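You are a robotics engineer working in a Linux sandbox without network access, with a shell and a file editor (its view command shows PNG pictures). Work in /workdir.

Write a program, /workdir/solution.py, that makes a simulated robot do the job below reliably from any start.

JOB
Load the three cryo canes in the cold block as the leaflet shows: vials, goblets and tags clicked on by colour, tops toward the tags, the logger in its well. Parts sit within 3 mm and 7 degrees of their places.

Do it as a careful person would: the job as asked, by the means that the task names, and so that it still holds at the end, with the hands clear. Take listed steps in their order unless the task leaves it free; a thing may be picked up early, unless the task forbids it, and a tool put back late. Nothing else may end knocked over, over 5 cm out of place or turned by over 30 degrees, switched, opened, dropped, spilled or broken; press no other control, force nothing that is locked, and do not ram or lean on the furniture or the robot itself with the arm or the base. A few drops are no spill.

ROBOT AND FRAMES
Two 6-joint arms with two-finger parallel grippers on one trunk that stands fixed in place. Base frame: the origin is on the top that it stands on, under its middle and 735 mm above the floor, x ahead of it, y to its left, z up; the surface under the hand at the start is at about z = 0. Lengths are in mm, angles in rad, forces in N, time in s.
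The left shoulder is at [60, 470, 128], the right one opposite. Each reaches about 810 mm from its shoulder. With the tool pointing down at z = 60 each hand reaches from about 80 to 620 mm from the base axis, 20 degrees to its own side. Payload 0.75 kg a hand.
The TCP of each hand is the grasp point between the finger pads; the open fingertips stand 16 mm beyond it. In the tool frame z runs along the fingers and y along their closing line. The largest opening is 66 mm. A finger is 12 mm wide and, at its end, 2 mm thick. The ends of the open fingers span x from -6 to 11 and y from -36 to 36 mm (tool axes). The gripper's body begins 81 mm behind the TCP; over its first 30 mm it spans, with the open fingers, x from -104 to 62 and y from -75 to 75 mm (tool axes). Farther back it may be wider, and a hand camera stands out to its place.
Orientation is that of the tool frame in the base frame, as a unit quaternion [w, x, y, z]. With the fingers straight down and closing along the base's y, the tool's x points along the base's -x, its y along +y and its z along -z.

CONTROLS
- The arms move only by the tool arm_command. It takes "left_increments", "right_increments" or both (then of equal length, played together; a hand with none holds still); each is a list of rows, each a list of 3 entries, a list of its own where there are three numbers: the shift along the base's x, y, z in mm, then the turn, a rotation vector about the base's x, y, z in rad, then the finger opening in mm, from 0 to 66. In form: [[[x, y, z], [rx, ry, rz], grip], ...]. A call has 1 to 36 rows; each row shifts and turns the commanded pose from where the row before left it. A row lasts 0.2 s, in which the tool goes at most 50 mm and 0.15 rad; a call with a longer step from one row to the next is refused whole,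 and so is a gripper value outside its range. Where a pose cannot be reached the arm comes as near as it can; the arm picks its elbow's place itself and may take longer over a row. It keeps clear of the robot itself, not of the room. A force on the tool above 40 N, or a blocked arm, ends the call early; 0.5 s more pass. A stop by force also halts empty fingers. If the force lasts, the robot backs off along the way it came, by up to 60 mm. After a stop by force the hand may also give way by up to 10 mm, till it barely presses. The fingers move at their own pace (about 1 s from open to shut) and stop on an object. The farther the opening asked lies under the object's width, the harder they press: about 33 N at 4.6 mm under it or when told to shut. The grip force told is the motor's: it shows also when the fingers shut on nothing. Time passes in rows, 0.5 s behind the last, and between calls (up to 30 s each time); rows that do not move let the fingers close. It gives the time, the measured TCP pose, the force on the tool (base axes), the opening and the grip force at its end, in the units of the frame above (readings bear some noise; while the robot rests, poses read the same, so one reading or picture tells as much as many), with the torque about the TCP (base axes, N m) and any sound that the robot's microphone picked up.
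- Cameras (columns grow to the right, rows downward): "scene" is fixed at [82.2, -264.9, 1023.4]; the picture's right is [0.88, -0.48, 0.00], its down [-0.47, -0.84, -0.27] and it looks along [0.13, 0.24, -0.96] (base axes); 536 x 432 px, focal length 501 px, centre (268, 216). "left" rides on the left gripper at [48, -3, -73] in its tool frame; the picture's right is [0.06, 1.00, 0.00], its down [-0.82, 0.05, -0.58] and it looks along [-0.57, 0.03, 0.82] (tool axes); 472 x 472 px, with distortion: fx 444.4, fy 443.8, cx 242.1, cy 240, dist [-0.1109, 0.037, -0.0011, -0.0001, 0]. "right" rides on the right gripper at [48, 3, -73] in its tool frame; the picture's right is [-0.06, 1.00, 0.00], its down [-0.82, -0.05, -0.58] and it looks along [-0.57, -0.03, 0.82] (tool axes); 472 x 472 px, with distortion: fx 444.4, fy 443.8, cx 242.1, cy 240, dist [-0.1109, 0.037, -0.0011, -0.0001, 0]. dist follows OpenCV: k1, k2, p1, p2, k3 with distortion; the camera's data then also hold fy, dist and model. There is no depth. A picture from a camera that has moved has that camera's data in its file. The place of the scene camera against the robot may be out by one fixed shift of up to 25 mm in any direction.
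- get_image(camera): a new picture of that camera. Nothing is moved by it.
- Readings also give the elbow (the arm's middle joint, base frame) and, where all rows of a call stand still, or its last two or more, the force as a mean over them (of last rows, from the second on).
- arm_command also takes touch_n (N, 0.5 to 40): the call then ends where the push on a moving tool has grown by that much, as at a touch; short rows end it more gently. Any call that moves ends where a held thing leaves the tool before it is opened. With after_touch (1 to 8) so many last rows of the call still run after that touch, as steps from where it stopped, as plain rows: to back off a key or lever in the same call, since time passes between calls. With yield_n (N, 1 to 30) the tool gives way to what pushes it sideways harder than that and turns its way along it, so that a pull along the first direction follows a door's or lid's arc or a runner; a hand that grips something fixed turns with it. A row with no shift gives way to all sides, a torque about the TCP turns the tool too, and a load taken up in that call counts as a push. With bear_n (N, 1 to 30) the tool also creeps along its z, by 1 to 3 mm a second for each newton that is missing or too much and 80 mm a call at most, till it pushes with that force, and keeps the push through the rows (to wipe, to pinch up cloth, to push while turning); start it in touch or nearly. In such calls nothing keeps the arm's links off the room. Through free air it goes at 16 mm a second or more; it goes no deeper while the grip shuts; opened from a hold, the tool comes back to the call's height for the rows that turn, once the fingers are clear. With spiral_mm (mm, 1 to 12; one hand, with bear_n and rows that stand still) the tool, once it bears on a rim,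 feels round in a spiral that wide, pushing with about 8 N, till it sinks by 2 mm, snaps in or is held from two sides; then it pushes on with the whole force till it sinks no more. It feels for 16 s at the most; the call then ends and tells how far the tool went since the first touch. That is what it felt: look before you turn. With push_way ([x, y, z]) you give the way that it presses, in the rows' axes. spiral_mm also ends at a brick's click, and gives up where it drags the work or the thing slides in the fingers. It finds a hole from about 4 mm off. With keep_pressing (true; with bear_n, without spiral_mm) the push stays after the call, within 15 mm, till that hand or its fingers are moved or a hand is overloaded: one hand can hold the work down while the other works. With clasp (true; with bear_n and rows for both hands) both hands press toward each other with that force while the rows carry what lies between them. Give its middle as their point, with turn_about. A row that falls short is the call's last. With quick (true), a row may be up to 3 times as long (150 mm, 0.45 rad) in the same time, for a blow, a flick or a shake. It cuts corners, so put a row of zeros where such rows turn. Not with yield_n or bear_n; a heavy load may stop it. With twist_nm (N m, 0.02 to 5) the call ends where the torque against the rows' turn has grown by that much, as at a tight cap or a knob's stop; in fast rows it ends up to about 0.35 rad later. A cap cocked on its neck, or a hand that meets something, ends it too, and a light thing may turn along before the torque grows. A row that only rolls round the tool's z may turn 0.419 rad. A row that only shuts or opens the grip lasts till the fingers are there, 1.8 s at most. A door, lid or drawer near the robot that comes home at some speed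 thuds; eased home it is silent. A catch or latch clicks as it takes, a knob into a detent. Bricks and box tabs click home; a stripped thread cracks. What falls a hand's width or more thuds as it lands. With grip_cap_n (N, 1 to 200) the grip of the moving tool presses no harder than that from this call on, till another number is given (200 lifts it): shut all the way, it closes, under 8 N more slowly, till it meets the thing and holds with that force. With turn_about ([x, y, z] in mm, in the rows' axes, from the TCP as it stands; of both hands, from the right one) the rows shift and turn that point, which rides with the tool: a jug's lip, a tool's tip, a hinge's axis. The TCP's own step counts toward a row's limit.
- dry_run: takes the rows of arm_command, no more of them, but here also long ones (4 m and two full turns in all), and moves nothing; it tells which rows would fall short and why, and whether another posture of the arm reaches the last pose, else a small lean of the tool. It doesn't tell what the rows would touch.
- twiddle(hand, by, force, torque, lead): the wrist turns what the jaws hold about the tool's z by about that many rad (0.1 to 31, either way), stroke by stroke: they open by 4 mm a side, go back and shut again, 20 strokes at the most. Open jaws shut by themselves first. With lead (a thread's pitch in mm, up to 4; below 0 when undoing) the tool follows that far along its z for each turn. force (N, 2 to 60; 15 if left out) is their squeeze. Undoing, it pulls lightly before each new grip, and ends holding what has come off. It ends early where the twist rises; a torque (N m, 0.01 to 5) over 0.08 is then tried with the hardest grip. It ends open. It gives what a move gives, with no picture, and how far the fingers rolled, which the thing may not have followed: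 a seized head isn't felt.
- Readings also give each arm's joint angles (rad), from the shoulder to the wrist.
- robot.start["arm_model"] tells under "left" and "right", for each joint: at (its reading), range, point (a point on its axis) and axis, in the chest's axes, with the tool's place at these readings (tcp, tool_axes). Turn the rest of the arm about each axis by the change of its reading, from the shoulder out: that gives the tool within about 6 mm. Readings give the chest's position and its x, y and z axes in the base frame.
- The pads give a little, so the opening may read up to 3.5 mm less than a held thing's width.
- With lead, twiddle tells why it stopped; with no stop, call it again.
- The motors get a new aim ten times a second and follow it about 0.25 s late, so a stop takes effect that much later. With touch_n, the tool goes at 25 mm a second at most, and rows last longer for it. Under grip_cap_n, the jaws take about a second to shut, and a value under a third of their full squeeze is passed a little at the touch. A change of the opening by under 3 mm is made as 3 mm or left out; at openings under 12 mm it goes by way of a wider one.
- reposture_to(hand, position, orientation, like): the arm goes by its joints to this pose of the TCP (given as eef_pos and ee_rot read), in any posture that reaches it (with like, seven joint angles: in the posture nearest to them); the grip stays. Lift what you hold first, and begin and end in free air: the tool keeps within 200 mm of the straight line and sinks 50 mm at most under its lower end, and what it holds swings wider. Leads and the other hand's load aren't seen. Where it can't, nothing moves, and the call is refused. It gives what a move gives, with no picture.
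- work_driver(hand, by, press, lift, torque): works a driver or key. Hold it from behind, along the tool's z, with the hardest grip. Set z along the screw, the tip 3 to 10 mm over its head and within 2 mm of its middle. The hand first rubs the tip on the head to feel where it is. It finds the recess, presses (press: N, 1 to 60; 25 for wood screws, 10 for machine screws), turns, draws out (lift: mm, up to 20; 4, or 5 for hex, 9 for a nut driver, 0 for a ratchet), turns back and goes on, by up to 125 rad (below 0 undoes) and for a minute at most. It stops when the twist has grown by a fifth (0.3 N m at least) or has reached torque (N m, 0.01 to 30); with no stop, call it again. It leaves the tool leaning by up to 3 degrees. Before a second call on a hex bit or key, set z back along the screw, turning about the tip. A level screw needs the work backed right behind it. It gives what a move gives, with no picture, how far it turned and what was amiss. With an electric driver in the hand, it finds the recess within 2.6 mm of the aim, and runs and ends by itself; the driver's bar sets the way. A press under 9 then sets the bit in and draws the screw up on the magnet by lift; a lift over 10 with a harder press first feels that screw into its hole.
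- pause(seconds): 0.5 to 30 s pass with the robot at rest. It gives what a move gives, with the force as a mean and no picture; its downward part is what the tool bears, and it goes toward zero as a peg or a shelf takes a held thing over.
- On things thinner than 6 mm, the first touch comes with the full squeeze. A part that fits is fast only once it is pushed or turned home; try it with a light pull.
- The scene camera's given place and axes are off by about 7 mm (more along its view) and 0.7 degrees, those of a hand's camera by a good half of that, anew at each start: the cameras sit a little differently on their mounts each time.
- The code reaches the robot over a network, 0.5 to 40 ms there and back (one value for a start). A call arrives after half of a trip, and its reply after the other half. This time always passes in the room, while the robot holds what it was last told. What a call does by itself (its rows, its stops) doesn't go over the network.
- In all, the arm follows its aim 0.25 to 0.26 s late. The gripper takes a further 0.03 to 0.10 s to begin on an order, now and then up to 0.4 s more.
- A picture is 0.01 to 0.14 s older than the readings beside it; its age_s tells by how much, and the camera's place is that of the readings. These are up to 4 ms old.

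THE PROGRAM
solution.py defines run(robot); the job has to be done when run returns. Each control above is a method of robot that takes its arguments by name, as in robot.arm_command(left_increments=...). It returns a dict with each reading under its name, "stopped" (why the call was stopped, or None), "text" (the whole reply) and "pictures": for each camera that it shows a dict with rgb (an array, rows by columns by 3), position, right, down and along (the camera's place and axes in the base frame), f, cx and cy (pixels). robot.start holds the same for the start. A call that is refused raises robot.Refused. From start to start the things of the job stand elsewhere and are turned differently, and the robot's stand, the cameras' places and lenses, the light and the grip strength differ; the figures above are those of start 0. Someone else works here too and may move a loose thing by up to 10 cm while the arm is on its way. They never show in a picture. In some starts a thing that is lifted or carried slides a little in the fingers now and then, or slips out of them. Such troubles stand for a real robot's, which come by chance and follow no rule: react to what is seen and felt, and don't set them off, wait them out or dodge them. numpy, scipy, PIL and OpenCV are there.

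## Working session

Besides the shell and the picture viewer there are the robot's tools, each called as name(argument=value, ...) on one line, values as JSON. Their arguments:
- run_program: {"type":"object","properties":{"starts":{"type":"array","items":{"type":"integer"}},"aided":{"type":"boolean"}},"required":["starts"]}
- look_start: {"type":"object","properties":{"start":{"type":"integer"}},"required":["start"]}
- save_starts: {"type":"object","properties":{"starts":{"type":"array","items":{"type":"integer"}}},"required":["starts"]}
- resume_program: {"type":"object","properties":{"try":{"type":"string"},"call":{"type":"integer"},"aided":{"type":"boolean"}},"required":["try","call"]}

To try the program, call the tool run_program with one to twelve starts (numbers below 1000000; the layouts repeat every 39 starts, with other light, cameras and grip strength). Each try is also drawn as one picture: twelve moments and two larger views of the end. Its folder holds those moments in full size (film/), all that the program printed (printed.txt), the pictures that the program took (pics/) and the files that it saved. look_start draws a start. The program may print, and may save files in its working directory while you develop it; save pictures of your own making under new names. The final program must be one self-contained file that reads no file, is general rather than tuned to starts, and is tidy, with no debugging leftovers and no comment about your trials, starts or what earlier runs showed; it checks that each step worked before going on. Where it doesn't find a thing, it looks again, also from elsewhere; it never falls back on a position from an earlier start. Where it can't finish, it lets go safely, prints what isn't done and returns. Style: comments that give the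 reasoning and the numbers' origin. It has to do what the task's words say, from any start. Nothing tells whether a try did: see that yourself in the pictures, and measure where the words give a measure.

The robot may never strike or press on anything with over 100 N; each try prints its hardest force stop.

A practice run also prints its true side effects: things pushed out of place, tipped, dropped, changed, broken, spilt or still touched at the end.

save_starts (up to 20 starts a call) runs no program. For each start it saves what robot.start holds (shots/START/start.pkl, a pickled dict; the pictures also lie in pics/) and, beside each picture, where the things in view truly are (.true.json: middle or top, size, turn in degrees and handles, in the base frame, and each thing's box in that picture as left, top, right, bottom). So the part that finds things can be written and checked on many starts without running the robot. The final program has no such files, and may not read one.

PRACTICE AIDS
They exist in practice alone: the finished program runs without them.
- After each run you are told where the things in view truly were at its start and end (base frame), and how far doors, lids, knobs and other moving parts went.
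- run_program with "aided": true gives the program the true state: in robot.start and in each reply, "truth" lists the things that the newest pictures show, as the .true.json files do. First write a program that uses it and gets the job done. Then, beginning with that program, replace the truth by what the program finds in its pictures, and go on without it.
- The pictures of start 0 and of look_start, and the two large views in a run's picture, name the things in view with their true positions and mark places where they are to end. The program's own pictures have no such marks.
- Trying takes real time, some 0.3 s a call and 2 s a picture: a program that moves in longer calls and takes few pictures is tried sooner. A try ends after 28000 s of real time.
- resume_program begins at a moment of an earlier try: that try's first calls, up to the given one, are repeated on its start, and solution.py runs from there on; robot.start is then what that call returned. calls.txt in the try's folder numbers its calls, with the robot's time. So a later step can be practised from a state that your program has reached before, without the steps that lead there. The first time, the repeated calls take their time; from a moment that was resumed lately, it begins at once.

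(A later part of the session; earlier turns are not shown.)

```bash
cd /workdir && cat src/30_model.py
```

```text
# ---------------------------------------------------------------- shapes of things

# Typical colour of each material, lit from above and from the side, as seen in white light. The
# step between two of them tells which way an edge in a picture should run.
PALETTE = {
    'table': ((185, 185, 182), (185, 185, 182)), 'mat': ((106, 118, 123), (70, 80, 85)),
    'steel': ((155, 160, 165), (90, 98, 106)), 'hole': ((70, 72, 80), (70, 72, 80)),
    'white': ((205, 205, 202), (140, 140, 138)), 'paper': ((185, 185, 182), (185, 185, 182)),
    'red cane': ((190, 75, 68), (120, 25, 22)), 'red': ((175, 35, 30), (150, 28, 24)),
    'blue cane': ((80, 125, 190), (22, 50, 125)), 'blue': ((30, 70, 160), (24, 55, 135)),
    'green cane': ((80, 165, 110), (20, 90, 45)), 'green': ((30, 125, 55), (22, 100, 42)),
    'tube': ((190, 192, 190), (175, 178, 176)), 'pink': ((200, 150, 160), (185, 135, 145)),
    'lid': ((60, 60, 62), (60, 60, 62)), 'black': ((35, 35, 36), (22, 22, 22)),
    'yellow': ((160, 135, 30), (150, 125, 25))}
MATERIAL = {name: i for i, name in enumerate(PALETTE)}
SHADES = np.array(list(PALETTE.values()), float)
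HUES = RED, BLUE, GREEN, YELLOW, PINK, BLACK, GREY = range(7)
HUE = dict(zip(('red', 'blue', 'green', 'yellow', 'pink', 'black'), HUES))
HUE_OF = np.array([HUE.get(name.split()[0], GREY) for name in PALETTE])
# How well each hue bears out each material: glare pales red to pink, blur leaves a pink fringe
# round red, and deep shade turns anything black.
AGREE = np.eye(len(HUES))[HUE_OF]
AGREE[:, BLACK] = np.maximum(AGREE[:, BLACK], 0.5)
AGREE[HUE_OF == RED, PINK] = 0.7
AGREE[MATERIAL['pink'], [RED, BLACK]] = 0.3, 0.0
AGREE[MATERIAL['white'], PINK], AGREE[MATERIAL['lid'], BLACK] = 0.7, 1.0


def box(material, xs, ys, zs, top_xs=None, top_ys=None):
    """A box by its corners; a smaller top makes a chamfer."""
    corners = []
    for (x0, x1), (y0, y1), z in ((sorted(xs), sorted(ys), zs[0]),
                                  (sorted(top_xs or xs), sorted(top_ys or ys), zs[1])):
        corners += [[x0, y0, z], [x1, y0, z], [x1, y1, z], [x0, y1, z]]
    return MATERIAL[material], corners


def rod(material, radius, z0, z1, x=0.0, y=0.0):
    return MATERIAL[material], x, y, z0, z1, radius


class Shape:
    """Boxes and rods (along z), with samples of their edges and the means to cast rays on them."""
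    BOX_EDGES = [(i + a, (i + 1) % 4 + a) for i in range(4) for a in (0, 4)] + [(i, i + 4) for i in range(4)]

    def __init__(self, boxes=(), rods=()):
        self.rods = list(rods)
        self.materials = np.array([material for material, _ in boxes], int)
        corners = np.array([corners for _, corners in boxes], float).reshape(-1, 8, 3)
        sides = unit(np.cross(corners[:, [1, 2, 3, 0]] - corners[:, :4], corners[:, 4:] - corners[:, :4]))
        self.normals = np.concatenate([sides, np.tile([[0, 0, -1.0], [0, 0, 1]], (len(corners), 1, 1))], 1)
        self.offsets = (self.normals * corners[:, [0, 1, 2, 3, 0, 4]]).sum(2)
        self.low, self.high = corners.min(1), corners.max(1)
        edges = []
        for a, b in ((c[i], c[j]) for c in corners for i, j in self.BOX_EDGES):
            length = np.linalg.norm(b - a)
            if length > 2.4:
                edges.append(self.line(a, b, 2.5 if length < 40 else 5.0))
        for _, x, y, z0, z1, radius in self.rods:
            a = np.linspace(0, 2 * np.pi, int(max(12, 4 * radius)), endpoint=False)
            cos, sin, one = np.cos(a), np.sin(a), np.ones(len(a))
            edges += [np.c_[x + radius * cos, y + radius * sin, z * one, -sin, cos, 0 * one, radius * one]
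                      for z in (z0, z1)]
        self.fixed_edges = np.concatenate(edges)
        self.bounds = np.array([self.fixed_edges[:, :3].min(0), self.fixed_edges[:, :3].max(0)])

    @staticmethod
    def line(a, b, step):
        """Rows of: point, direction, length of the whole edge."""
        length = np.linalg.norm(b - a)
        count = int(np.ceil(length / step))
        along = (np.arange(count)[:, None] + 0.5) / count
        return np.c_[a + along * (b - a), np.tile(np.r_[(b - a) / length, length], (count, 1))]

    def edges(self, eye):
        edges = [self.fixed_edges]
        for _, x, y, z0, z1, radius in self.rods:
            toward = np.arctan2(eye[1] - y, eye[0] - x)
            aside = np.arccos(min(radius / np.hypot(eye[0] - x, eye[1] - y), 1))
            for a in (toward - aside, toward + aside):
                foot = np.array([x + radius * np.cos(a), y + radius * np.sin(a), z0])
                edges.append(self.line(foot, foot + [0, 0, z1 - z0], 1.6))
        return np.concatenate(edges)

    def cast(self, eye, rays):
        """Distance, material and normal of each ray's first hit."""
        depth = np.full(len(rays), np.inf)
        material, normal = np.zeros(len(rays), int), np.zeros((len(rays), 3))
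        rays = np.where(np.abs(rays) < 1e-9, 1e-9, rays)
        if len(self.low):
            middles = (self.low + self.high) / 2 - eye
            radii = np.linalg.norm(self.high - self.low, axis=1) / 2
            ray, which = np.nonzero((middles ** 2).sum(1) - (rays @ middles.T) ** 2 < radii ** 2)
            facing = np.einsum('nfc,nc->nf', self.normals[which], rays[ray])
            facing[np.abs(facing) < 1e-9] = 1e-9
            planes = (self.offsets - self.normals @ eye)[which] / facing
            entries = np.where(facing < 0, planes, -np.inf)
            face, entry = entries.argmax(1), entries.max(1)
            hit = np.flatnonzero((entry > 0) & (entry < np.where(facing > 0, planes, np.inf).min(1)))
            hit = hit[np.argsort(-entry[hit])]  # the nearest is written last
            depth[ray[hit]] = entry[hit]
            material[ray[hit]] = self.materials[which[hit]]
            normal[ray[hit]] = self.normals[which[hit], face[hit]]
        for made_of, x, y, z0, z1, radius in self.rods:
            start = eye[:2] - [x, y]
            a, b = (rays[:, :2] ** 2).sum(1), rays[:, :2] @ start
            root = np.sqrt(np.maximum(b * b - a * (start @ start - radius ** 2), 0))
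            ends = np.sort(np.array([[z0], [z1]]) / rays[:, 2] - eye[2] / rays[:, 2], axis=0)
            entry = np.maximum((-b - root) / a, ends[0])
            hit = (entry < np.minimum((root - b) / a, ends[1])) & (entry > 0) & (entry < depth)
            on_side = (entry > ends[0])[hit, None]
            depth[hit], material[hit] = entry[hit], made_of
            normal[hit, :2] = (start + rays[hit, :2] * entry[hit, None]) / radius * on_side
            normal[hit, 2:] = -np.sign(rays[hit, 2:]) * ~on_side
        return depth, material, normal

    def distance(self, points):
        """Distance of each point from the shape, below zero inside; chamfers are left out."""
        nearest = np.full(len(points), np.inf)
        if len(self.low):
            out = np.maximum(self.low - points[:, None], points[:, None] - self.high)
            nearest = (np.linalg.norm(np.maximum(out, 0), axis=2) + np.minimum(out.max(2), 0)).min(1)
        for _, x, y, z0, z1, radius in self.rods:
            out = np.c_[np.hypot(points[:, 0] - x, points[:, 1] - y) - radius,
                        np.maximum(z0 - points[:, 2], points[:, 2] - z1)]
            nearest = np.minimum(nearest, np.linalg.norm(np.maximum(out, 0), axis=1) + np.minimum(out.max(1), 0))
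        return nearest


class Body:
    def __init__(self, shape, at=None):
        self.shape = shape
        self.pose = np.eye(4) if at is None else at.copy()


# ---------------------------------------------------------------- the kit

MAT_TOP, BLOCK_TOP = 8.0, 30.0
LANES = {'red': 205.0, 'blue': 241.0, 'green': 277.0}  # x of each lane's middle
LANE_Y = 20.0
WELL = (308.0, -105.0)
RACK = {'red': -225.0, 'blue': -265.0, 'green': -185.0}  # y at which the canes come, on two rails
RACK_X, RAIL_TOP = 325.0, 16.0
# A cane's frame: x toward its stud, z up from its underside.
STRIP, STUD_X, STUD_TOP = 1.5, 136.0, 9.5
VIAL_SEATS = (98.0, 45.0, -8.0, -61.0, -114.0)
GOBLET_SEATS = (60.0, -68.0)
VIAL_PRONGS, GOBLET_PRONGS, PRONG_TOP = 17.5, 40.0, 11.5
TUBE_RADIUS = 6.5


def kit_shape():
    # The mat's and the block's edges are rounded, so they show a millimetre inside their sizes.
    boxes = [box('mat', (170.8, 479), (-359.3, 398.7), (0, MAT_TOP)),
             box('steel', (183.9, 322.1), (-139, 179), (MAT_TOP, BLOCK_TOP))]
    for colour, x in LANES.items():
        rim = (BLOCK_TOP - 0.01, BLOCK_TOP + 2.8)
        for s in (-1, 1):
            end = LANE_Y + s * 145.9
            boxes += [box('steel', (x + s * 8.9, x + s * 12.25), (LANE_Y - 147.3, LANE_Y + 147.3), rim,
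                          top_xs=(x + s * 10.35, x + s * 12.25)),
                      box('steel', (x - 12.25, x + 12.25), (end, end + s * 3.3), rim,
                          top_ys=(end + s * 1.4, end + s * 3.3))]
        boxes.append(box(colour, (x - 11, x + 11), (170.7, 178.7), (BLOCK_TOP, BLOCK_TOP + 0.5)))
    boxes += [box('white', (x - 4.9, x + 4.9), (-284.7, -165.3), (MAT_TOP, RAIL_TOP)) for x in (235, 415)]
    # Chocks for ten vials and two goblets.
    for a, b in itertools.product((-1, 1), repeat=2):
        chock = (MAT_TOP, MAT_TOP + 6.7)
        for x, y in itertools.product(range(230, 399, 42), (235, 315)):
            boxes.append(box('white', (x + b * 7, x + b * 9.7), (y + a * 15.1, y + a * 20.9), chock))
        for x in (257, 397):
            boxes.append(box('white', (x + a * 37.1, x + a * 42.9), (-315 + b * 7, -315 + b * 9.7), chock))
    top = BLOCK_TOP + 11.5
    return Shape(boxes, [rod('steel', 12.7, BLOCK_TOP, top, *WELL), rod('hole', 10, top - 0.1, top + 0.01, *WELL)])


def cane_shape(colour):
    material = colour + ' cane'
    seats, prongs, stop = ((GOBLET_SEATS, GOBLET_PRONGS, 60.4) if colour == 'green'
                           else (VIAL_SEATS, VIAL_PRONGS, 24.75))
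    boxes = [box(material, (-145, 145), (-8.55, 8.55), (0, STRIP))]
    for x, a in itertools.product(seats, (-1, 1)):
        xs = (x + a * prongs - 2.9, x + a * prongs + 2.9)
        for b in (-1, 1):
            boxes += [box(material, xs, (b * 6.8, b * 8.55), (STRIP - 0.01, 10.35)),
                      box(material, xs, (b * 6.8, b * 8.55), (10.35, PRONG_TOP), top_ys=(b * 7.7, b * 8.55))]
        boxes.append(box(material, (x + a * stop, x + a * (stop + 1.7)), (-5.15, 5.15), (STRIP - 0.01, 5.75),
                         top_xs=(x + a * (stop + 1.1), x + a * (stop + 1.7))))
    return Shape(boxes, [rod(material, 2.87, STRIP, STUD_TOP, STUD_X)])


def round_shape(kind, colour):
    """Vials, goblets, tags and the logger: z runs along the axis from the middle toward the top."""
    return Shape(rods={
        'vial': [rod(colour, 6.5, 12.5, 23.5), rod('tube', 6.3, -8.5, 12.5), rod('pink', 6.3, -20, -8.5),
                 rod('tube', 6.3, -23.5, -20)],
        'goblet': [rod(colour, 6.4, -58.8, 45), rod('tube', 5.3, 45, 59)],
        'tag': [rod(colour, 7.9, -7, 5.8), rod(colour, 6.9, 5.8, 7), rod('white', 4.6, 7, 7.1)],
        'logger': [rod('steel', 9, -23, -6), rod('black', 9, -6, 11.7), rod('yellow', 9, 11.7, 17.3),
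                   rod('black', 9, 17.3, 22.4), rod('lid', 8.6, 22.4, 23)]}[kind])


KIT = Body(kit_shape())
# The leaflet is a card that leans back by 30 degrees behind the mat; taken here as a solid wedge.
LEAFLET = Body(Shape([box('paper', (0, 150), (-195, 230), (0, 312))]), pose((496, 0, 0), rot_y(np.radians(29))))


class Part(Body):
    def __init__(self, kind, colour, at):
        super().__init__(PART_SHAPES[kind, colour], at)
        self.kind, self.colour = kind, colour
        self.grain = np.inf  # mm per pixel of the picture that last placed it
        self.seat = None  # the seat that it was seen to be in
        self.straws = 0.0  # for a goblet, the evidence so far that its straws are at its top

    def __str__(self):
        return self.kind if self.kind == 'logger' else f'{self.colour} {self.kind}'

    @property
    def radius(self):
        return self.shape.bounds[1, 1]

    @property
    def long_axis(self):
        return 0 if self.kind == 'cane' else 2

    @property
    def stands(self):
        return abs(self.pose[2, self.long_axis]) > 0.7

    def laid(self, middle, heading, slope=0.0):
        """Its pose when lying with its top toward that heading."""
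        return pose(middle, rot_z(heading) @ rot_y((0 if self.kind == 'cane' else np.pi / 2) - slope))

    def heading(self):
        return np.arctan2(self.pose[1, self.long_axis], self.pose[0, self.long_axis])


STOCK = {**{('cane', colour): 1 for colour in LANES}, ('vial', 'red'): 5, ('vial', 'blue'): 5,
         ('goblet', 'green'): 2, **{('tag', colour): 1 for colour in LANES}, ('logger', 'yellow'): 1}
PART_SHAPES = {(kind, colour): cane_shape(colour) if kind == 'cane' else round_shape(kind, colour)
               for kind, colour in STOCK}
```

```bash
cd /workdir && cat runs/011_start1/notes.txt | cut -c1-260
```

```text
5       look 0 l [215. 169. 188.]  [-12.8 -24.4  -3. ] +blue vial[272. 235.  14.] +red vial[314. 235.  14.]
7       look 1 l [335. 157. 190.]  [ 0.3  2.3 -0.9] +green tag[464. 131.  15.] +blue tag[425. 157.  15.] +blue vial[401. 204.  14.] +red tag[349. 127.  15.]
10       look 2 r [ 229. -203.  195.]  [ 4.7 -6.2  1.8]
12       look 3 r [ 338. -190.  192.]  [ 0.6 -1.1 -1.3] +green goblet[ 397. -315.   14.] +logger[456. -85.  31.]
14       look 4 r [ 336. -225.   65.]  [ 0.6  0.5 -0.1]
14 == red cane right 0.4 [9.5 0.  5.5] 30.1
17       look 5 r [ 334. -225.   38.]  [ 0.  -0.   0.2]
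21 opening 15.8
24       look 6 r [202.  29.  69.]  [-2.1  0.   1.6] hold 0.84 [ 8.4 -0.   5.2] [-89.8  -0.1  -0.2] +red vial[176. 267.  14.]
26       look 7 r [204.  27.  41.]  [-0.3 -0.3  0.2] hold 0.89 [8.6 0.  5.1] [-89.8  -0.1  -0.2]
31       settle 5 0.7 [ 0.1 -0.5  0.8]
32       look 8 r [205.  28.  41.]  [ 0.3 -0.3  0.1] hold 0.88 [8.9 0.  4.8] [-89.8  -0.1  -0.1]
34       settle 2 0.7 [0.1 0.5 0.1]
36       look 9 r [205.  28.  36.]  [-0.1 -0.2 -0. ] hold 0.89 [8.8 0.  4.8] [-89.8  -0.1  -0.1]
36   f 0 F [-2.7 -9.9  0.7] hand [-0.2 -1.   0.9] part [-0.3 -1.1  0.9 -0.4  0.2 -0.1] (array([205.,  18.,  37.]), -90.0, 0, [30.0, 44.0]) [] []
38       look 10 r [205.  28.  34.]  [-0.1 -0.1  0. ] hold 0.9 [8.9 0.1 4.7] [-89.7  -0.1  -0.2]
38   f 4 F [-0.4 -1.1  7.3] hand [ 0.  -0.3 -0.3] part [-0.1 -0.4 -0.2  0.   0.2 -0.1] (array([205.,  19.,  36.]), -90.0, 0, [30.0, 42.0]) [] []
43       look 11 r [205.  29.  67.]  [0.3 0.1 0. ]
43   end [-0.  -0.4 -0.3 -0.   0.  -0. ] True (array([205.,  19.,  36.]), -90.0, 0, [30.0, 42.0])
45       look 12 r [ 300. -185.   65.]  [ 0.4 -0.  -0.7]
45 == green cane right 1.2 [-28.    0.    5.5] 30.1
48       look 13 r [ 297. -185.   38.]  [0.  0.2 0.2]
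52 opening 15.8
55       look 14 r [277.  -9.  69.]  [-0.2  0.   1. ] hold 0.97 [-29.1   0.    5.4] [-89.6   0.1  -0.4]
57       look 15 r [277.  -9.  43.]  [-0.   0.   0.3] hold 0.94 [-28.9   0.    5. ] [-89.2   0.1  -0.8]
58       look 16 r [277.  -9.  42.]  [ 0.  -0.  -0.2] hold 0.92 [-28.9   0.    4.9] [-89.1   0.1  -0.9]
60       look 17 r [278.  -7.  36.]  [ 0.2  0.  -0.1] hold 0.93 [-29.1   0.    5.2] [-89.2   0.1  -0.8]
60   f 0 F [ -5.5 -12.1  -0.2] hand [0.6 1.5 0.9] part [ 0.7  1.7  0.5 -0.  -0.1  0.1] (array([278.,  21.,  36.]), -90.0, 0, [30.0, 43.0]) [] []
62       look 18 r [277.  -8.  35.]  [-0.1 -0.   0.1] hold 0.93 [-29.2   0.    5.4] [-89.2   0.1  -0.8]
62   f 4 F [ 5.7 12.6  4.7] hand [ 0.6  0.6 -0. ] part [ 0.5  0.9 -0.4 -0.   0.2 -0. ] (array([277.,  20.,  36.]), -90.0, 0, [30.0, 42.0]) [] []
67       look 19 r [277.  -8.  67.]  [ 0.2 -0.2 -0. ]
67   end [ 0.5  0.8 -0.2 -0.   0.  -0. ] True (array([277.,  20.,  36.]), -90.0, 0, [30.0, 42.0])
70       look 20 l [314. 235.  63.]  [-0.1 -0.5 -0. ] +blue vial[356. 235.  14.]
70 == red vial left 0.2 [-3.  0. -0.] 25.9052153632747
73       look 21 l [313. 235.  26.]  [ 0.1  0.2 -0.1]
77 opening 11.3
80       look 22 l [205. 118.  68.]  [-0.6 -0.4  0.3] hold 0.84 [-1.   0.  -3.6] [89.3 -0.1  0.7]
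82       look 23 l [205. 120.  45.]  [-0.  -0.3  0.6] hold 0.82 [-0.9 -0.1 -3.8] [89.4 -0.4  0.5]
83       settle 1 0.6 [-0.2 -0.6  0. ]
84       look 24 l [205. 118.  44.]  [ 0.2  0.2 -0.2] hold 0.8 [-0.5 -0.1 -4.4] [89.6 -0.4 -0. ]
86       look 25 l [204. 118.  33.]  [-0.2  0.2 -0.2] hold 0.91 [ 0.   0.  -5.3] [89.1 -0.3 -0.9]
86   f 0 F [ 0.6 -1.   3.7] hand [-1.2 -0.   0.1] part [-1.3  0.7  0.8  1.   0.2 -0.3] (array([204., 117.,  39.]), -91.0, 3, [32.0, 46.0]) [] []
88       look 26 l [204. 118.  32.]  [ 0.1 -0.1 -0.1] hold 0.87 [-0.   0.  -5.2] [88.3 -0.3 -1.6]
88   f 8 F [-0.5  0.1  9. ] hand [-1.   0.2 -0.9] part [-0.8  0.6 -0.   1.6  0.1  0. ] (array([204., 117.,  38.]), -90.0, 4, [31.0, 45.0]) [] []
90       look 27 l [204. 118.  32.]  [-0.  -0.  -0.1] hold 0.88 [ 0.1  0.  -5.4] [88.2 -0.3 -1.8]
90   f 16 F [ 1.1 -1.1 12.2] hand [-0.8  0.1 -0.9] part [-0.7  0.7  0.1  1.6  0.5  0.2] (array([204., 117.,  38.]), -90.0, 4, [31.0, 45.0]) [] []
92       look 28 l [204. 118.  32.]  [-0.1 -0.2  0. ] hold 0.9 [ 0.1  0.  -5.5] [88.1 -0.3 -1.9]
92   f 26 F [ 0.5  0.4 17.8] hand [-0.7  0.1 -1.1] part [-0.7  0.6  0.   1.7  0.5  0.2] (array([204., 117.,  38.]), -90.0, 4, [31.0, 44.0]) [('heard', 'snap')] []
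97       look 29 l [204. 115.  66.]  [0.2 0.3 0.5]
97   end [ 0.2  0.  -0.3  0.4  0.  -0.3] True (array([205., 117.,  38.]), -90.0, 4, [31.0, 45.0])
99       look 30 l [176. 267.  64.]  [ 0.2 -0.5  0.4] +blue vial[223. 360.  14.]
99 == red vial left 0.4 [-3.  0. -0.] 25.9052153632747
102       look 31 l [175. 268.  26.]  [-0.3  0.4 -0. ]
106 opening 11.3
109       look 32 l [205.  64.  67.]  [ 0.3 -0.1 -0.1] hold 0.88 [-0.4 -0.  -3.6] [89.4  0.   0.6]
111       look 33 l [204.  65.  46.]  [-0.1 -0.1 -0.1] hold 0.87 [-0.6 -0.  -3.1] [89.   0.1  1. ]
113       settle 2 0.6 [0.6 0.1 0.1]
114       look 34 l [205.  65.  45.]  [-0.4  0.  -0.2] hold 0.85 [-0.6 -0.1 -3.2] [89.  -0.1  1. ]
116       look 35 l [204.  65.  34.]  [ 0.4 -0.2  0.1] hold 0.92 [-0.6  0.  -3.1] [89.   0.1  1. ]
116   f 0 F [0.  0.4 3. ] hand [-1.  -0.4 -0.4] part [-0.5 -0.6 -0.4  0.   0.3 -0.1] (array([204.,  64.,  39.]), -90.0, 12, [32.0, 47.0]) [] []
118       look 36 l [204.  65.  33.]  [-0.1 -0.1 -0.1] hold 0.9 [-0.8  0.1 -2.9] [88.8  0.2  1.2]
118   f 8 F [-0.1  0.7  5.8] hand [-0.6 -0.1 -1.7] part [-0.6 -0.4 -2.1 -0.2  0.3 -0.3] (array([204.,  65.,  38.]), -90.0, 12, [30.0, 45.0]) [] []
120       look 37 l [204.  65.  33.]  [-0.1 -0.1  0. ] hold 0.86 [-0.9  0.1 -2.7] [88.5  0.1  1.5]
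120   f 16 F [ 0.4 -0.3 12.2] hand [-0.7 -0.1 -1.8] part [-0.6 -0.6 -2.3 -0.4  0.4 -0.1] (array([204.,  65.,  38.]), -90.0, 12, [30.0, 45.0]) [] []
122       look 38 l [204.  65.  33.]  [ 0. -0.  0.] hold 0.91 [-1.1  0.1 -2.4] [88.3  0.2  1.7]
122   f 26 F [ 1.2 -1.2 18.9] hand [-0.8 -0.2 -1.8] part [-0.6 -0.8 -2.6 -0.8  0.6 -0.1] (array([204.,  65.,  38.]), -90.0, 12, [30.0, 45.0]) [] []
127       look 39 l [203.  65.  66.]  [ 0.6  0.3 -0. ]
127   end [-0.5  0.6 -0.2  0.8  0.  -0.2] True (array([204.,  65.,  38.]), -90.0, 11, [30.0, 45.0])
130       look 40 r [ 397. -315.   64.]  [-0.1 -0.  -0.6]
130 == green goblet right 2.1 [3.  0.  0.4] 25.77474212388188
133       look 41 r [ 397. -315.   27.]  [-0.3 -0.4 -0. ]
137 opening 11.3
140       look 42 r [277.  81.  66.]  [-0.2  0.2  0.4] hold 0.95 [-0.1 -0.1 -2.9] [-83.   -0.3   6.9]
142       look 43 r [279.  81.  46.]  [-0.1 -0.  -0.2] hold 0.95 [ 0.1 -0.2 -2.3] [-84.   -0.3   6. ] +red tag[270. 300.  15.] -red tag[349. 127.  15.]
147       settle 5 0.6 [-0.4 -0.1  1.6]
148       look 44 r [277.  81.  48.]  [ 0.3 -0.1  0. ] hold 0.84 [ 0.   0.  -2.4] [-83.7  -0.3   6.3]
150       look 45 r [278.  83.  36.]  [ 0.1  0.1 -0.2] hold 0.86 [-0.  -0.1 -2.4] [-83.7  -0.2   6.3]
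150   f 0 F [-2.3 -5.   1.7] hand [0.5 2.2 0.8] part [ 0.6  2.3  0.6  0.4 -0.   0.1] (array([278.,  81.,  41.]), -90.0, 4, [33.0, 48.0]) [] []
152       look 46 r [277.  81.  33.]  [-0.2 -0.1 -0.1] hold 0.79 [-0.1 -0.1 -2.4] [-84.7  -0.1   5.3]
152   f 8 F [-0.4 -0.   5. ] hand [ 0.2  0.3 -2.2] part [ 0.   0.4 -2.4  1.   0.1  0.2] (array([277.,  79.,  38.]), -90.0, 5, [31.0, 45.0]) [] []
154       look 47 r [277.  81.  33.]  [-0.1 -0.   0. ] hold 0.8 [-0.1 -0.1 -2.4] [-85.1  -0.1   4.9]
154   f 16 F [-2.4 -6.5  9.7] hand [ 0.   0.1 -2.4] part [ 0.1  0.2 -2.4  1.1  0.4  0.2] (array([277.,  79.,  38.]), -90.0, 5, [31.0, 45.0]) [] []
156       look 48 r [277.  81.  33.]  [-0.1 -0.  -0.1] hold 0.79 [-0.2 -0.1 -2.5] [-85.1  -0.1   4.9]
156   f 26 F [-0.3 -1.8 16.9] hand [-0.2  0.  -2.6] part [-0.1  0.1 -2.6  1.3  0.5  0.2] (array([277.,  79.,  38.]), -90.0, 6, [31.0, 45.0]) [('heard', 'snap')] []
161       look 49 r [275.  78.  62.]  [ 0.1 -0.5 -0. ]
161   end [-0.2 -1.6 -0.2  0.  -0.   0.1] True (array([277.,  79.,  38.]), -90.0, 6, [31.0, 45.0])
164       look 50 l [271. 301.  64.]  [-0.2  0.2 -0.1] +red tag[349. 127.  15.] +red vial[272. 315.  14.] -red tag[269. 300.  15.]
Traceback (most recent call last):
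  File "solution.py", line 1683, in run
    try: _work(Recorder(robot))
         ~~~~~^^^^^^^^^^^^^^^^^
  File "solution.py", line 1631, in work
    plan=job.approach(part,[seat.pose],job.arms); arm=plan.arm
  File "solution.py", line 1594, in approach
    raise Trouble('it is no longer where it was')
<run_path>.Trouble: it is no longer where it was
```

View /workdir/runs/011_start1/film.png

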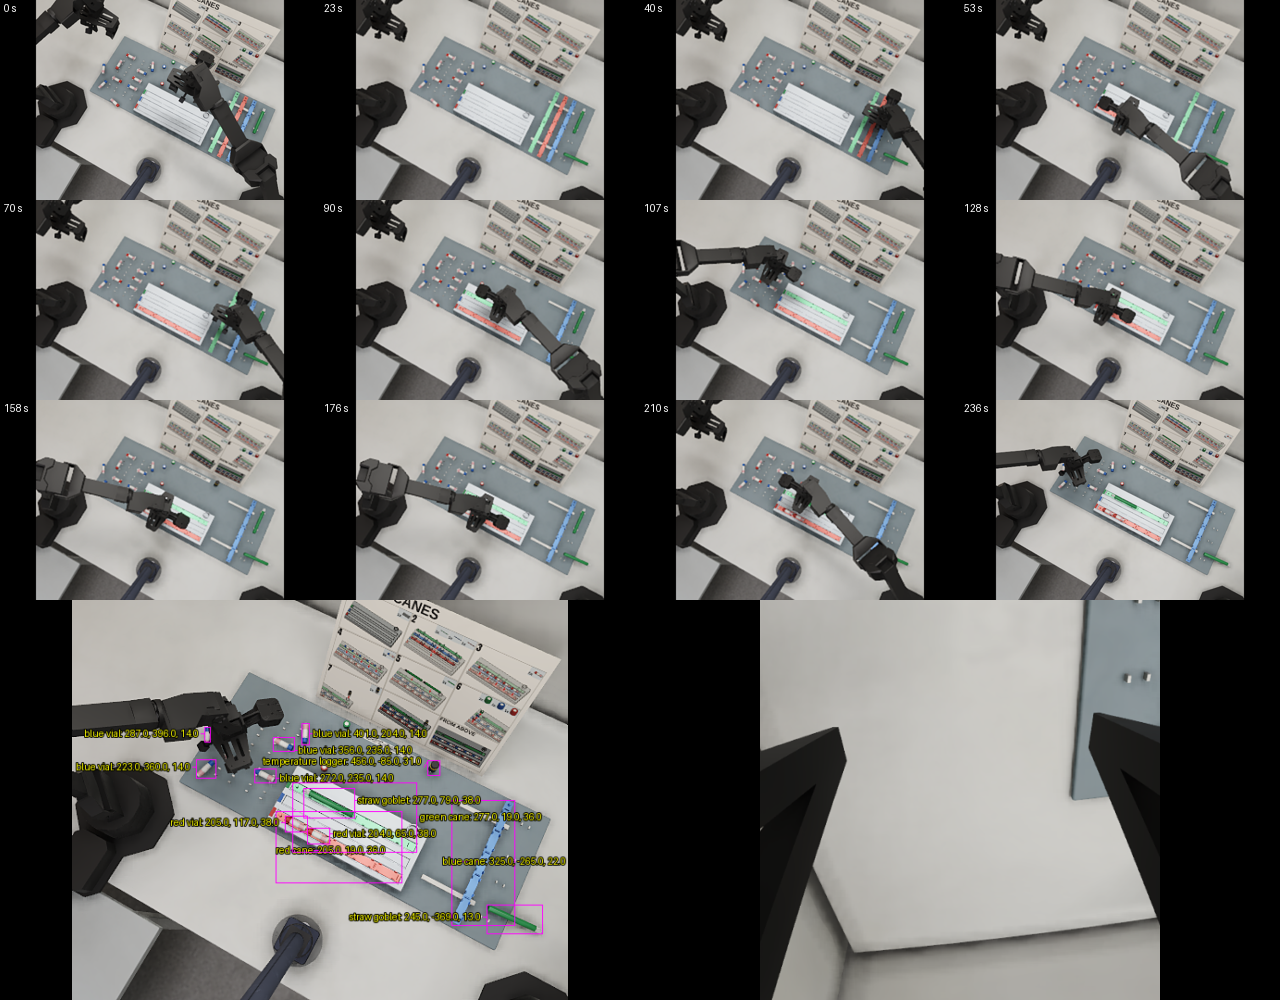

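```bash
cd /workdir && export OMP_NUM_THREADS=1 && python - <<'E'
import pickle,numpy as np
np.set_printoptions(precision=1,suppress=True,linewidth=200)
L=pickle.load(open('runs/011_start1/log.pkl','rb'))
for e in L:
    if e['kind']=='call' and e['r'].get('heard'): print(e['n'],e['name'],e['r']['heard'])
c={e['n']:e for e in L if e['kind']=='call'}
print([k for k in c[91]['r']])
print(c[91]['r']['text'][:1500])
for n in list(range(85,96))+list(range(115,126))+list(range(149,160)):
    r=c[n]['r']; s='left' if n<130 else 'right'
    print(n,c[n]['name'][:5],r.get('clock'),r.get(s+'_contact_force'),r.get(s+'_mean force'),r.get(s+'_eef_pos'),r.get(s+'_opening'),r.get(s+'_wrist_torque'))
E
cat runs/011_start1/printed.txt | tail -5; ls runs/011_start1
```

```text
91 arm_command snap
155 arm_command snap
['stopped', 'text', 'clock', 'left_eef_pos', 'left_ee_rot', 'left_contact_force', 'left_mean force', 'left_wrist_torque', 'left_opening', 'left_grip_force', 'left_joint angles', 'left_elbow', 'right_eef_pos', 'right_ee_rot', 'right_contact_force', 'right_mean force', 'right_wrist_torque', 'right_opening', 'right_grip_force', 'right_joint angles', 'right_elbow', "left joints allow a turn about the tool's z of", 'chest position', 'chest axes', 'heard', 'truth']
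clock: 127.7
left_eef_pos: [214.0, 126.0, 46.6]
left_ee_rot: [-0.021, 0.722, 0.691, 0.029]
left_contact_force: [0.3, 0.5, 17.9]
left_mean force: [0.45, 0.37, 17.84]
left_wrist_torque: [0.16, 0.07, 0.01]
left_opening: 11.3
left_grip_force: 33.4
left_joint angles: [1.171, 0.257, 0.0, 1.868, -0.045, 1.08, -0.422]
left_elbow: [112.1, 347.0, 403.0]
right_eef_pos: [300.7, -470.8, 231.3]
right_ee_rot: [0.0, 0.001, 1.0, 0.0]
right_contact_force: [6.3, 1.2, 1.8]
right_mean force: [6.74, 0.35, 2.07]
right_wrist_torque: [-0.06, -0.27, -0.04]
right_opening: 65.5
right_grip_force: 0.1
right_joint angles: [-0.003, -0.391, 0.0, 1.951, 0.0, 1.581, -0.003]
right_elbow: [1.2, -469.8, 428.1]
left joints allow a turn about the tool's z of: [2.618, -3.491]
chest position: [0.1, 0.0, 128.0]
chest axes: [[1.0, 0.0, 0.0001], [0.0, 1.0, 0.0001], [-0.0001, -0.0001, 1.0]]
heard: snap
85 arm_c 122.3 [0.8, -0.7, 4.0] [0.61, -0.98, 3.66] [213.4, 125.9, 47.5] 11.3 [0.28, 0.02, -0.03]
86 get_i None None None None None None
87 arm_c 124.1 [-1.2, 0.2, 7.8] [-0.49, 0.09, 9.01] [213.8, 125.9, 46.7] 11.3 [-0.07, -0.03, -0.06]
88 get_i None None None None None None
89 arm_c 125.9 [0.8, -0.1, 12.5] [1.08, -1.15, 12.18] [213.9, 126.0, 46.7] 11.3 [0.29, 0.02, -0.05]
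90 get_i None None None None None None
91 arm_c 127.7 [0.3, 0.5, 17.9] [0.45, 0.37, 17.84] [214.0, 126.0, 46.6] 11.3 [0.16, 0.07, 0.01]
92 get_i None None None None None None
93 arm_c 128.9 [1.8, 0.1, 18.5] [1.76, 0.17, 18.46] [215.8, 125.9, 47.1] 18.9 [0.24, 0.14, 0.08]
94 arm_c 130.2 [1.1, -0.7, -5.9] None [214.4, 123.9, 62.3] 19.3 [-0.14, -0.18, -0.06]
95 arm_c 131.3 [0.5, -1.9, -6.0] None [214.7, 123.1, 78.3] 19.3 [-0.18, -0.21, -0.07]
115 arm_c 163.8 [-0.9, 1.1, 3.4] [0.0, 0.42, 2.95] [214.5, 71.9, 48.2] 11.3 [0.22, 0.12, 0.05]
116 get_i None None None None None None
117 arm_c 165.7 [-0.4, -0.1, 6.3] [-0.09, 0.74, 5.84] [214.5, 72.4, 46.8] 11.3 [0.05, 0.04, 0.02]
118 get_i None None None None None None
119 arm_c 167.5 [0.3, 0.1, 12.8] [0.42, -0.31, 12.25] [214.6, 72.5, 46.8] 11.3 [0.12, 0.04, 0.02]
120 get_i None None None None None None
121 arm_c 169.3 [0.7, -0.7, 19.0] [1.2, -1.18, 18.94] [214.6, 72.6, 46.8] 11.3 [0.24, 0.02, -0.02]
122 get_i None None None None None None
123 arm_c 175.1 [0.2, -0.3, 17.5] [1.17, -0.85, 17.08] [215.3, 73.1, 45.4] 13.7 [0.15, 0.1, -0.03]
124 arm_c 176.4 [1.1, -0.9, -5.7] None [213.3, 72.0, 59.6] 18.5 [-0.23, -0.16, -0.05]
125 arm_c 177.6 [0.8, -0.3, -5.5] None [213.2, 71.8, 78.4] 18.5 [-0.18, -0.21, -0.02]
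149 arm_c 215.3 [-3.8, -9.5, 0.8] [-2.27, -5.01, 1.72] [280.8, 84.0, 45.6] 11.3 [0.04, 0.09, 0.03]
150 get_i None None None None None None
151 arm_c 217.1 [0.9, 2.0, 6.0] [-0.38, -0.01, 5.03] [280.5, 82.2, 42.8] 11.3 [0.28, -0.09, -0.01]
152 get_i None None None None None None
153 arm_c 218.9 [-2.6, -7.7, 8.5] [-2.44, -6.54, 9.67] [280.6, 82.1, 42.8] 11.3 [0.37, -0.14, -0.01]
154 get_i None None None None None None
155 arm_c 220.8 [-2.8, -9.7, 15.2] [-0.26, -1.83, 16.9] [280.5, 82.0, 42.5] 11.3 [0.32, -0.07, 0.05]
156 get_i None None None None None None
157 arm_c 222.0 [-1.6, -7.1, 16.3] [-2.6, -7.74, 16.91] [280.0, 81.9, 43.7] 16.8 [0.25, 0.05, -0.06]
158 arm_c 223.3 [-7.5, -18.7, -1.3] None [278.2, 80.5, 43.7] 18.5 [0.26, -0.1, 0.04]
159 arm_c 224.7 [-6.1, -17.6, -2.9] None [278.4, 80.5, 73.0] 18.5 [0.31, -0.04, 0.0]
  File "solution.py", line 1594, in approach
    raise Trouble('it is no longer where it was')
<run_path>.Trouble: it is no longer where it was

real 289 cpu 38 calls 164 clock 236
calls.txt
film
film.png
log.pkl
notes.txt
pics
printed.txt
solution.py
```

```bash
cd /workdir && cat src/40_see.py
```

```text
# ---------------------------------------------------------------- matching shapes to pictures

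class Picture:
    def __init__(self, data):
        self.height, self.width = data['rgb'].shape[:2]
        self.focal = np.array([data['f'], data.get('fy', data['f'])], float)
        self.centre = np.array([data['cx'], data['cy']]) - 0.5
        self.distortion = np.array(data.get('dist', np.zeros(5)), float)
        u, _, vt = np.linalg.svd(np.stack([data['right'], data['down'], data['along']], 1))
        self.pose = pose(data['position'], u @ vt)
        self.image = cv2.GaussianBlur(data['rgb'].astype(np.float32), (0, 0), 0.7)
        self.hidden = np.zeros((self.height, self.width), bool)
        self.hues = None

    def hide_robot(self):
        """Leave out the robot: it is nearly black, and reaches in from the picture's border."""
        level = self.image.max(2)
        dark = (level < 0.26 * np.percentile(level, 92)).astype(np.uint8)
        _, labels, stats, _ = cv2.connectedComponentsWithStats(
            cv2.morphologyEx(dark, cv2.MORPH_OPEN, np.ones((5, 5), np.uint8)))
        robot = np.isin(np.arange(len(stats)), np.r_[labels[[0, -1]].ravel(), labels[:, [0, -1]].ravel()])
        robot &= stats[:, cv2.CC_STAT_AREA] > 1500
        robot[0] = False
        self.hidden = cv2.dilate(robot[labels].astype(np.uint8), np.ones((9, 9), np.uint8)) > 0

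    def cover(self, points, margin):
        """The pixels within so many of the convex outline of these points."""
        mask = np.zeros((self.height, self.width), np.uint8)
        cv2.fillConvexPoly(mask, cv2.convexHull(np.rint(self.project(points)).astype(np.int32)), 1)
        return cv2.dilate(mask, np.ones((2 * margin + 1,) * 2, np.uint8)) > 0

    def grid(self, step):
        return np.stack(np.meshgrid(np.arange(0, self.width, step), np.arange(0, self.height, step)), -1)

    def sort_hues(self, bodies):
        """Give each pixel one of HUES, after taking out the light's colour as the bare bench shows it."""
        logs = np.log(self.image + 8)
        pixels = self.grid(12).reshape(-1, 2)
        depth, material, _, _ = cast(self.pose[:3, 3], self.rays(pixels), bodies)
        bare = self.shows(pixels) & (depth < 1200) & np.isin(material, [MATERIAL[m] for m in ('table', 'mat', 'steel')])
        if bare.sum() > 20:
            logs -= np.median(self.at(logs, pixels[bare]) - np.log(SHADES[material[bare], 0] + 8), axis=0)
        # Chroma is counted from midway between the mat's and the table's, which lie 0.11 apart.
        redness, blueness = logs[..., 0] - logs[..., 1] + 0.05, logs[..., 2] - logs[..., 1] - 0.01
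        strength, angle = np.hypot(redness, blueness), np.degrees(np.arctan2(blueness, redness))
        level = np.exp(logs.max(2))
        coloured = strength > 0.12 + 8 / level
        reddish = coloured & (np.abs(angle) < 35)
        self.hues = np.select([reddish & (strength > 0.53), reddish, coloured & (angle > 90) & (angle < 165),
                               coloured & (np.abs(angle + 80) < 30), coloured & (angle < -110), level < 68],
                              [RED, PINK, BLUE, YELLOW, GREEN, BLACK], GREY)

    def grain(self, point):
        """Millimetres per pixel at that point."""
        return np.linalg.norm(point - self.pose[:3, 3]) / self.focal[0]

    def project(self, points):
        local = (np.asarray(points, float) - self.pose[:3, 3]) @ self.pose[:3, :3]
        xy = np.clip(local[..., :2] / np.maximum(local[..., 2:], 1e-3), -1.3, 1.3)
        x, y = xy[..., 0], xy[..., 1]
        k1, k2, p1, p2, k3 = self.distortion
        r2 = x * x + y * y
        scale = 1 + r2 * (k1 + r2 * (k2 + r2 * k3))
        return np.stack([x * scale + 2 * p1 * x * y + p2 * (r2 + 2 * x * x),
                         y * scale + p1 * (r2 + 2 * y * y) + 2 * p2 * x * y], -1) * self.focal + self.centre

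    def rays(self, pixels):
        matrix = np.r_[np.c_[np.diag(self.focal), self.centre], [[0, 0, 1]]]
        xy = cv2.undistortPoints(np.asarray(pixels, float).reshape(-1, 1, 2), matrix, self.distortion)[:, 0]
        return unit(np.c_[xy, np.ones(len(xy))] @ self.pose[:3, :3].T)

    def on_level(self, pixels, z):
        rays = self.rays(pixels)
        return self.pose[:3, 3] + rays * (z - self.pose[2, 3]) / np.minimum(rays[:, 2:], -1e-3)

    def at(self, layer, pixels):
        """The layer's values at the nearest pixels."""
        return layer[np.clip(np.rint(pixels[..., 1]), 0, self.height - 1).astype(int),
                     np.clip(np.rint(pixels[..., 0]), 0, self.width - 1).astype(int)]

    def shows(self, pixels, margin=3):
        inside = ((pixels > margin) & (pixels < np.array([self.width, self.height]) - 1 - margin)).all(-1)
        return inside & ~self.at(self.hidden, pixels)

    def sample(self, pixels):
        pixels = pixels.astype(np.float32)
        return cv2.remap(self.image, pixels[..., 0], pixels[..., 1], cv2.INTER_LINEAR,
                         borderMode=cv2.BORDER_REPLICATE)


def cast(eye, rays, bodies):
    """Distance, material, normal and body (-1: the table) of what each ray meets first."""
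    depth = eye[2] / np.maximum(-rays[:, 2], 1e-6)
    material, normal = np.full(len(rays), MATERIAL['table']), np.tile([0, 0, 1.0], (len(rays), 1))
    owner = np.full(len(rays), -1)
    for index, body in enumerate(bodies):
        middle = apply(body.pose, body.shape.bounds.mean(0)) - eye
        reach = np.linalg.norm(np.diff(body.shape.bounds, axis=0)) / 2
        near = np.flatnonzero(middle @ middle - (rays @ middle) ** 2 < reach ** 2)
        if len(near):
            far, made_of, facing = body.shape.cast(apply(inverse(body.pose), eye), rays[near] @ body.pose[:3, :3])
            first = far < depth[near]
            near = near[first]
            depth[near], material[near], owner[near] = far[first], made_of[first], index
            normal[near] = facing[first] @ body.pose[:3, :3].T
    return depth, material, normal, owner


class Outline:
    """Points on the model's visible edges, with the step in colour expected across each."""

    def __init__(self, points, tangents, owners, steps, signed):
        self.points, self.tangents, self.owners, self.steps, self.signed = points, tangents, owners, steps, signed

    @classmethod
    def of(cls, picture, bodies, used, shortest):
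        eye, rows = picture.pose[:3, 3], []
        for body in used:
            edges = body.shape.edges(apply(inverse(body.pose), eye))
            edges = edges[edges[:, 6] >= shortest]
            rows.append(np.c_[apply(body.pose, edges[:, :3]), edges[:, 3:6] @ body.pose[:3, :3].T,
                              np.full(len(edges), bodies.index(body))])
        rows = np.concatenate(rows)
        rows = rows[picture.shows(picture.project(rows[:, :3])) & ((rows[:, :3] - eye) @ picture.pose[:3, 2] > 20)]
        if not len(rows):
            return None
        points, tangents, owners = rows[:, :3], rows[:, 3:6], rows[:, 6].astype(int)
        pixels, distance = picture.project(points), np.linalg.norm(points - eye, axis=1)
        along = picture.project(points + 0.1 * tangents) - pixels
        across = unit(along)[:, ::-1] * [-1, 1]
        rays = picture.rays(np.r_[pixels - 0.6 * across, pixels, pixels + 0.6 * across])
        depth, material, normal, owner = (a.reshape(3, len(points), *a.shape[1:]) for a in cast(eye, rays, bodies))
        shade = SHADES[material, (normal[..., 2] < 0.9).astype(int)]
        step = shade[2] - shade[0]
        light = step.mean(1, keepdims=True)
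        # Between two materials the hue is trusted more than the brightness, which shadows upset.
        coloured = np.linalg.norm(step - light, axis=1) > 25
        same = material[0] == material[2]
        steps = unit(np.where((coloured & ~same)[:, None], step - 0.9 * light, step))
        signed = same | coloured | (np.abs(light[:, 0]) > 60)
        keep = ((depth[1] > distance - 0.5) & (np.linalg.norm(step, axis=1) > 20)
                & ((owner[0] == owners) | (owner[2] == owners))
                & (np.linalg.norm(along, axis=1) > 0.04 * picture.focal[0] / distance))
        return cls(points[keep], tangents[keep], owners[keep], steps[keep], signed[keep]) if keep.any() else None

    def probe(self, picture, reach):
        """Edges in the picture within reach pixels across each point.

        Returns the pixels that a point moves across its edge per mm along each axis, and the
        offsets and strengths (0 to 1) of the picture's edges, in steps of half a pixel.
        """
        pixels = picture.project(self.points)
        along = unit(picture.project(self.points + 0.1 * self.tangents) - pixels)
        across = along[:, ::-1] * [-1, 1]
        slopes = np.stack([((picture.project(self.points + 0.1 * axis) - pixels) * across).sum(1) * 10
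                           for axis in np.eye(3)], 1)
        line = pixels[:, None] + np.arange(-reach - 1, reach + 1.01, 0.5)[None, :, None] * across[:, None]
        colours = sum(picture.sample(line + aside * along[:, None]) for aside in (-1.5, 0, 1.5)) / 3
        values = np.einsum('nsc,nc->ns', colours, self.steps)
        rise = (values[:, 4:] - values[:, :-4]) / 2
        rise = np.where(self.signed[:, None], rise, 0.8 * np.abs(rise)) * picture.shows(line[:, 2:-2], 1)
        before, here, after = rise[:, :-2], rise[:, 1:-1], rise[:, 2:]
        fine = np.clip(0.5 * (before - after) / np.minimum(before - 2 * here + after, -1e-6), -0.5, 0.5)
        offsets = (np.arange(1, rise.shape[1] - 1) + fine) / 2 - reach
        peak = (here >= before) & (here > after) & (here > 2)
        return slopes, offsets, peak * np.abs(here) / (np.abs(here) + 6)


RANDOM = np.random.default_rng(0)


def best_shift(J, strengths, reach, so_far, boldness):
    """Annealed sampling for the step, in standard deviations, that lays most edges on edges."""
    some = RANDOM.permutation(len(J))[:500]
    J, strengths = J[some], strengths[some]
    row_starts = np.arange(len(J)) * strengths.shape[1]
    gains, axes = np.linalg.eigh(J.T @ J / len(J))
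    best = np.zeros((1, len(so_far)))
    for stage, pixels in enumerate(np.geomspace(reach / 2, 0.8, 9)):
        blur = max(1.0, pixels / 3)
        merit = gaussian_filter1d(maximum_filter1d(strengths, int(2 * blur) * 2 + 1, axis=1), 2 * blur, axis=1)
        merit -= 0.5 * merit.mean(1, keepdims=True)
        merit[:, [0, -1]] = 0
        scatter = np.minimum(boldness * (0.5 if stage else 1.2), pixels / np.sqrt(np.maximum(gains, 1e-9)))
        count = 2500 if stage < 2 and reach > 20 else 600
        trials = np.r_[best, best[RANDOM.integers(len(best), size=count)]
                       + RANDOM.standard_normal((count, len(so_far))) * scatter @ axes.T]
        columns = np.clip(np.rint((trials @ J.T + reach) * 2 - 1), 0, merit.shape[1] - 1).astype(np.int32)
        scores = merit.ravel()[columns + row_starts].mean(1) - 0.002 * ((trials + so_far) ** 2).sum(1)
        best = trials[np.argsort(-scores)[:40 if stage < 5 else 10]]
    return best[0]


class Match:
    """Moves the camera and bodies in doubts (thing: covariance) till the model's edges fit the picture's.

    score is the share of edge points that found an edge, cov each moved thing's new covariance.
    """

    def __init__(self, picture, bodies, used, doubts, outline=None):
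        self.score, self.count, self.cov, self.scores = 0.0, 0, dict(doubts), {}
        movers = list(doubts)
        starts = [thing.pose.copy() for thing in movers]
        root = np.linalg.cholesky(block_diag(*doubts.values()) + 1e-12 * np.eye(6 * len(movers)))
        outline = outline or (lambda shortest: Outline.of(picture, bodies, used, shortest))

        def sensitivity(edges, slopes):
            return np.hstack([np.c_[slopes, np.cross(edges.points - thing.pose[:3, 3], slopes)]
                              * (-1 if thing is picture else (edges.owners == bodies.index(thing))[:, None])
                              for thing in movers]) @ root

        edges = outline(0)
        if edges is None:
            return
        # Search as widely as the doubts call for; wide searches go by the long edges only.
        unsure = np.median(np.linalg.norm(sensitivity(edges, edges.probe(picture, 1)[0]), axis=1))
        reaches = [r for r, least in ((70, 11), (30, 5), (14, 0)) if unsure >= least] + [5, 3]
        total = np.zeros(len(root))
        for stage, reach in enumerate(reaches):
            if stage or reach > 30:
                edges = (reach > 30 and outline(18)) or outline(0)
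                if edges is None:
                    return
            slopes, offsets, strengths = edges.probe(picture, reach)
            J, each = sensitivity(edges, slopes), np.arange(len(slopes))
            step = best_shift(J, strengths, reach, total, 0.4 if stage else 1.0) if reach > 10 else 0 * total
            for width in (2.0, 1.5, 1.0, 1.0, 0.7, 0.7)[2 if reach < 4 else 0:]:
                misses = offsets - (J @ step)[:, None]
                pick = each, (strengths * np.exp(-0.5 * (misses / (1.5 * width)) ** 2)).argmax(1)
                weights = 0.5 * strengths[pick] / (1 + (misses[pick] / width) ** 2) ** 2
                information = J.T @ (J * weights[:, None]) + np.eye(len(total))
                step = np.linalg.solve(information, J.T @ (weights * offsets[pick]) - total)
            total += step
            for thing, start, shift in zip(movers, starts, (root @ total).reshape(-1, 6)):
                thing.pose = nudge(start, shift)
        found = (strengths[pick] > 0) & (np.abs(offsets[pick] - J @ step) < 1.3)
        self.score, self.count, self.edges, self.found = found.mean(), found.sum(), edges, found
        self.scores = {bodies[i]: found[edges.owners == i].mean() for i in set(edges.owners) if i >= 0}
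        cov = root @ np.linalg.inv(information) @ root.T
        self.cov = {thing: cov[6 * k:6 * k + 6, 6 * k:6 * k + 6] for k, thing in enumerate(movers)}


def find_mount(picture, tcp, opening):
    """The camera's pose on the hand, from the outline of the open fingers in its picture.

    The given place is some mm off. The fingers' edges were measured in the hand cameras' pictures.
    """
    lines = []
    for s in (-1, 1):
        near, far = np.array([4.9, s * opening / 2, 0]), np.array([-4.93, s * opening / 2, 0])
        outer = near + [0, s * 2.12, 0]
        for a, b in ((outer + 30 * np.array([0.201, s * 0.429, -1]), outer), (near, far),
                     (far, far + 45 * np.array([-0.365, s * 0.101, -1]))):
            line = Shape.line(a + 0.08 * (b - a), b - 0.08 * (b - a), np.linalg.norm(b - a) / 22)
            lines.append(np.c_[line[:, :3], s * line[:, 3:6]])
    lines = np.concatenate(lines)

    def outline(_):
        seen = lines[picture.shows(picture.project(lines[:, :3]))]
        return Outline(seen[:, :3], seen[:, 3:], np.full(len(seen), -1), unit(np.ones((len(seen), 3))),
                       np.ones(len(seen), bool))

    given, tries = inverse(tcp @ TIP) @ picture.pose, []
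    for _ in range(4):
        picture.pose = given.copy()
        tries.append((Match(picture, [], [], {picture: spread(4, 0.4)}, outline).score, picture.pose))
    return max(tries, key=lambda t: t[0])


def racked_canes():
    return [Part('cane', colour, pose((RACK_X, y, RAIL_TOP))) for colour, y in RACK.items()]


def find_kit(picture):
    """Score and pose of the kit in the frame of the picture's given pose.

    The three canes on their rails are long stripes of red, blue and green. A view from above is
    searched for these at every turn, and the best places are tried with the edges of the whole kit.
    """
    cell, origin = 4.0, np.array([-200.0, -900.0])
    xs, ys = np.meshgrid(origin[0] + cell * np.arange(275), origin[1] + cell * np.arange(450), indexing='ij')
    pixels = picture.project(np.stack([xs, ys, np.full(xs.shape, RAIL_TOP + 3)], -1))
    logs = np.log(picture.sample(pixels) + 15) * picture.shows(pixels)[..., None]
    layers = {colour: np.clip(logs[..., c] - np.delete(logs, c, -1).max(-1), 0, 0.3).astype(np.float32)
              for colour, c in (('red', 0), ('green', 1), ('blue', 2))}
    middle = np.array([RACK_X, RACK['red'], 0])
    offsets = cell * np.stack(np.meshgrid(*[np.arange(-48, 49)] * 2, indexing='ij'), -1)
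    places = []
    for yaw in np.radians(np.arange(-180, 180, 3)):
        local = offsets @ rot_z(yaw)[:2, :2]
        score = 0
        for colour, layer in layers.items():
            aside = np.abs(local[..., 1] + middle[1] - RACK[colour])
            stripe = (np.abs(local[..., 0]) < 145) & (aside < 10)
            around = (np.abs(local[..., 0]) < 175) & (aside < 28) & ~stripe
            kernel = (stripe / stripe.sum() - around / around.sum()).astype(np.float32)
            score = score + np.sqrt(np.maximum(cv2.filter2D(layer, -1, kernel), 0))
        place = origin + cell * np.array(np.unravel_index(score.argmax(), score.shape))
        places.append((score.max(), pose(np.r_[place, 0], rot_z(yaw)) @ pose(-middle)))
    given, bodies, tries = picture.pose, [KIT, LEAFLET] + racked_canes(), []
    for _, kit in sorted(places, key=lambda p: -p[0])[:4]:
        picture.pose = inverse(kit) @ given
        # The kit lies flat on the table; what is in doubt is its place and turn, seen from the camera.
        swing = np.r_[np.cross([0, 0, 1], picture.pose[:3, 3] - middle), 0, 0, 1] * np.radians(2)
        doubt = spread(12, 0.6) + np.outer(swing, swing)
        score = Match(picture, bodies, [KIT] + bodies[2:], {picture: doubt}).score
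        found = given @ inverse(picture.pose)
        level = pose(np.r_[apply(found, middle)[:2], 0], rot_z(np.arctan2(found[1, 0], found[0, 0])))
        tries.append((score, level @ pose(-middle)))
    return max(tries, key=lambda t: t[0])
```

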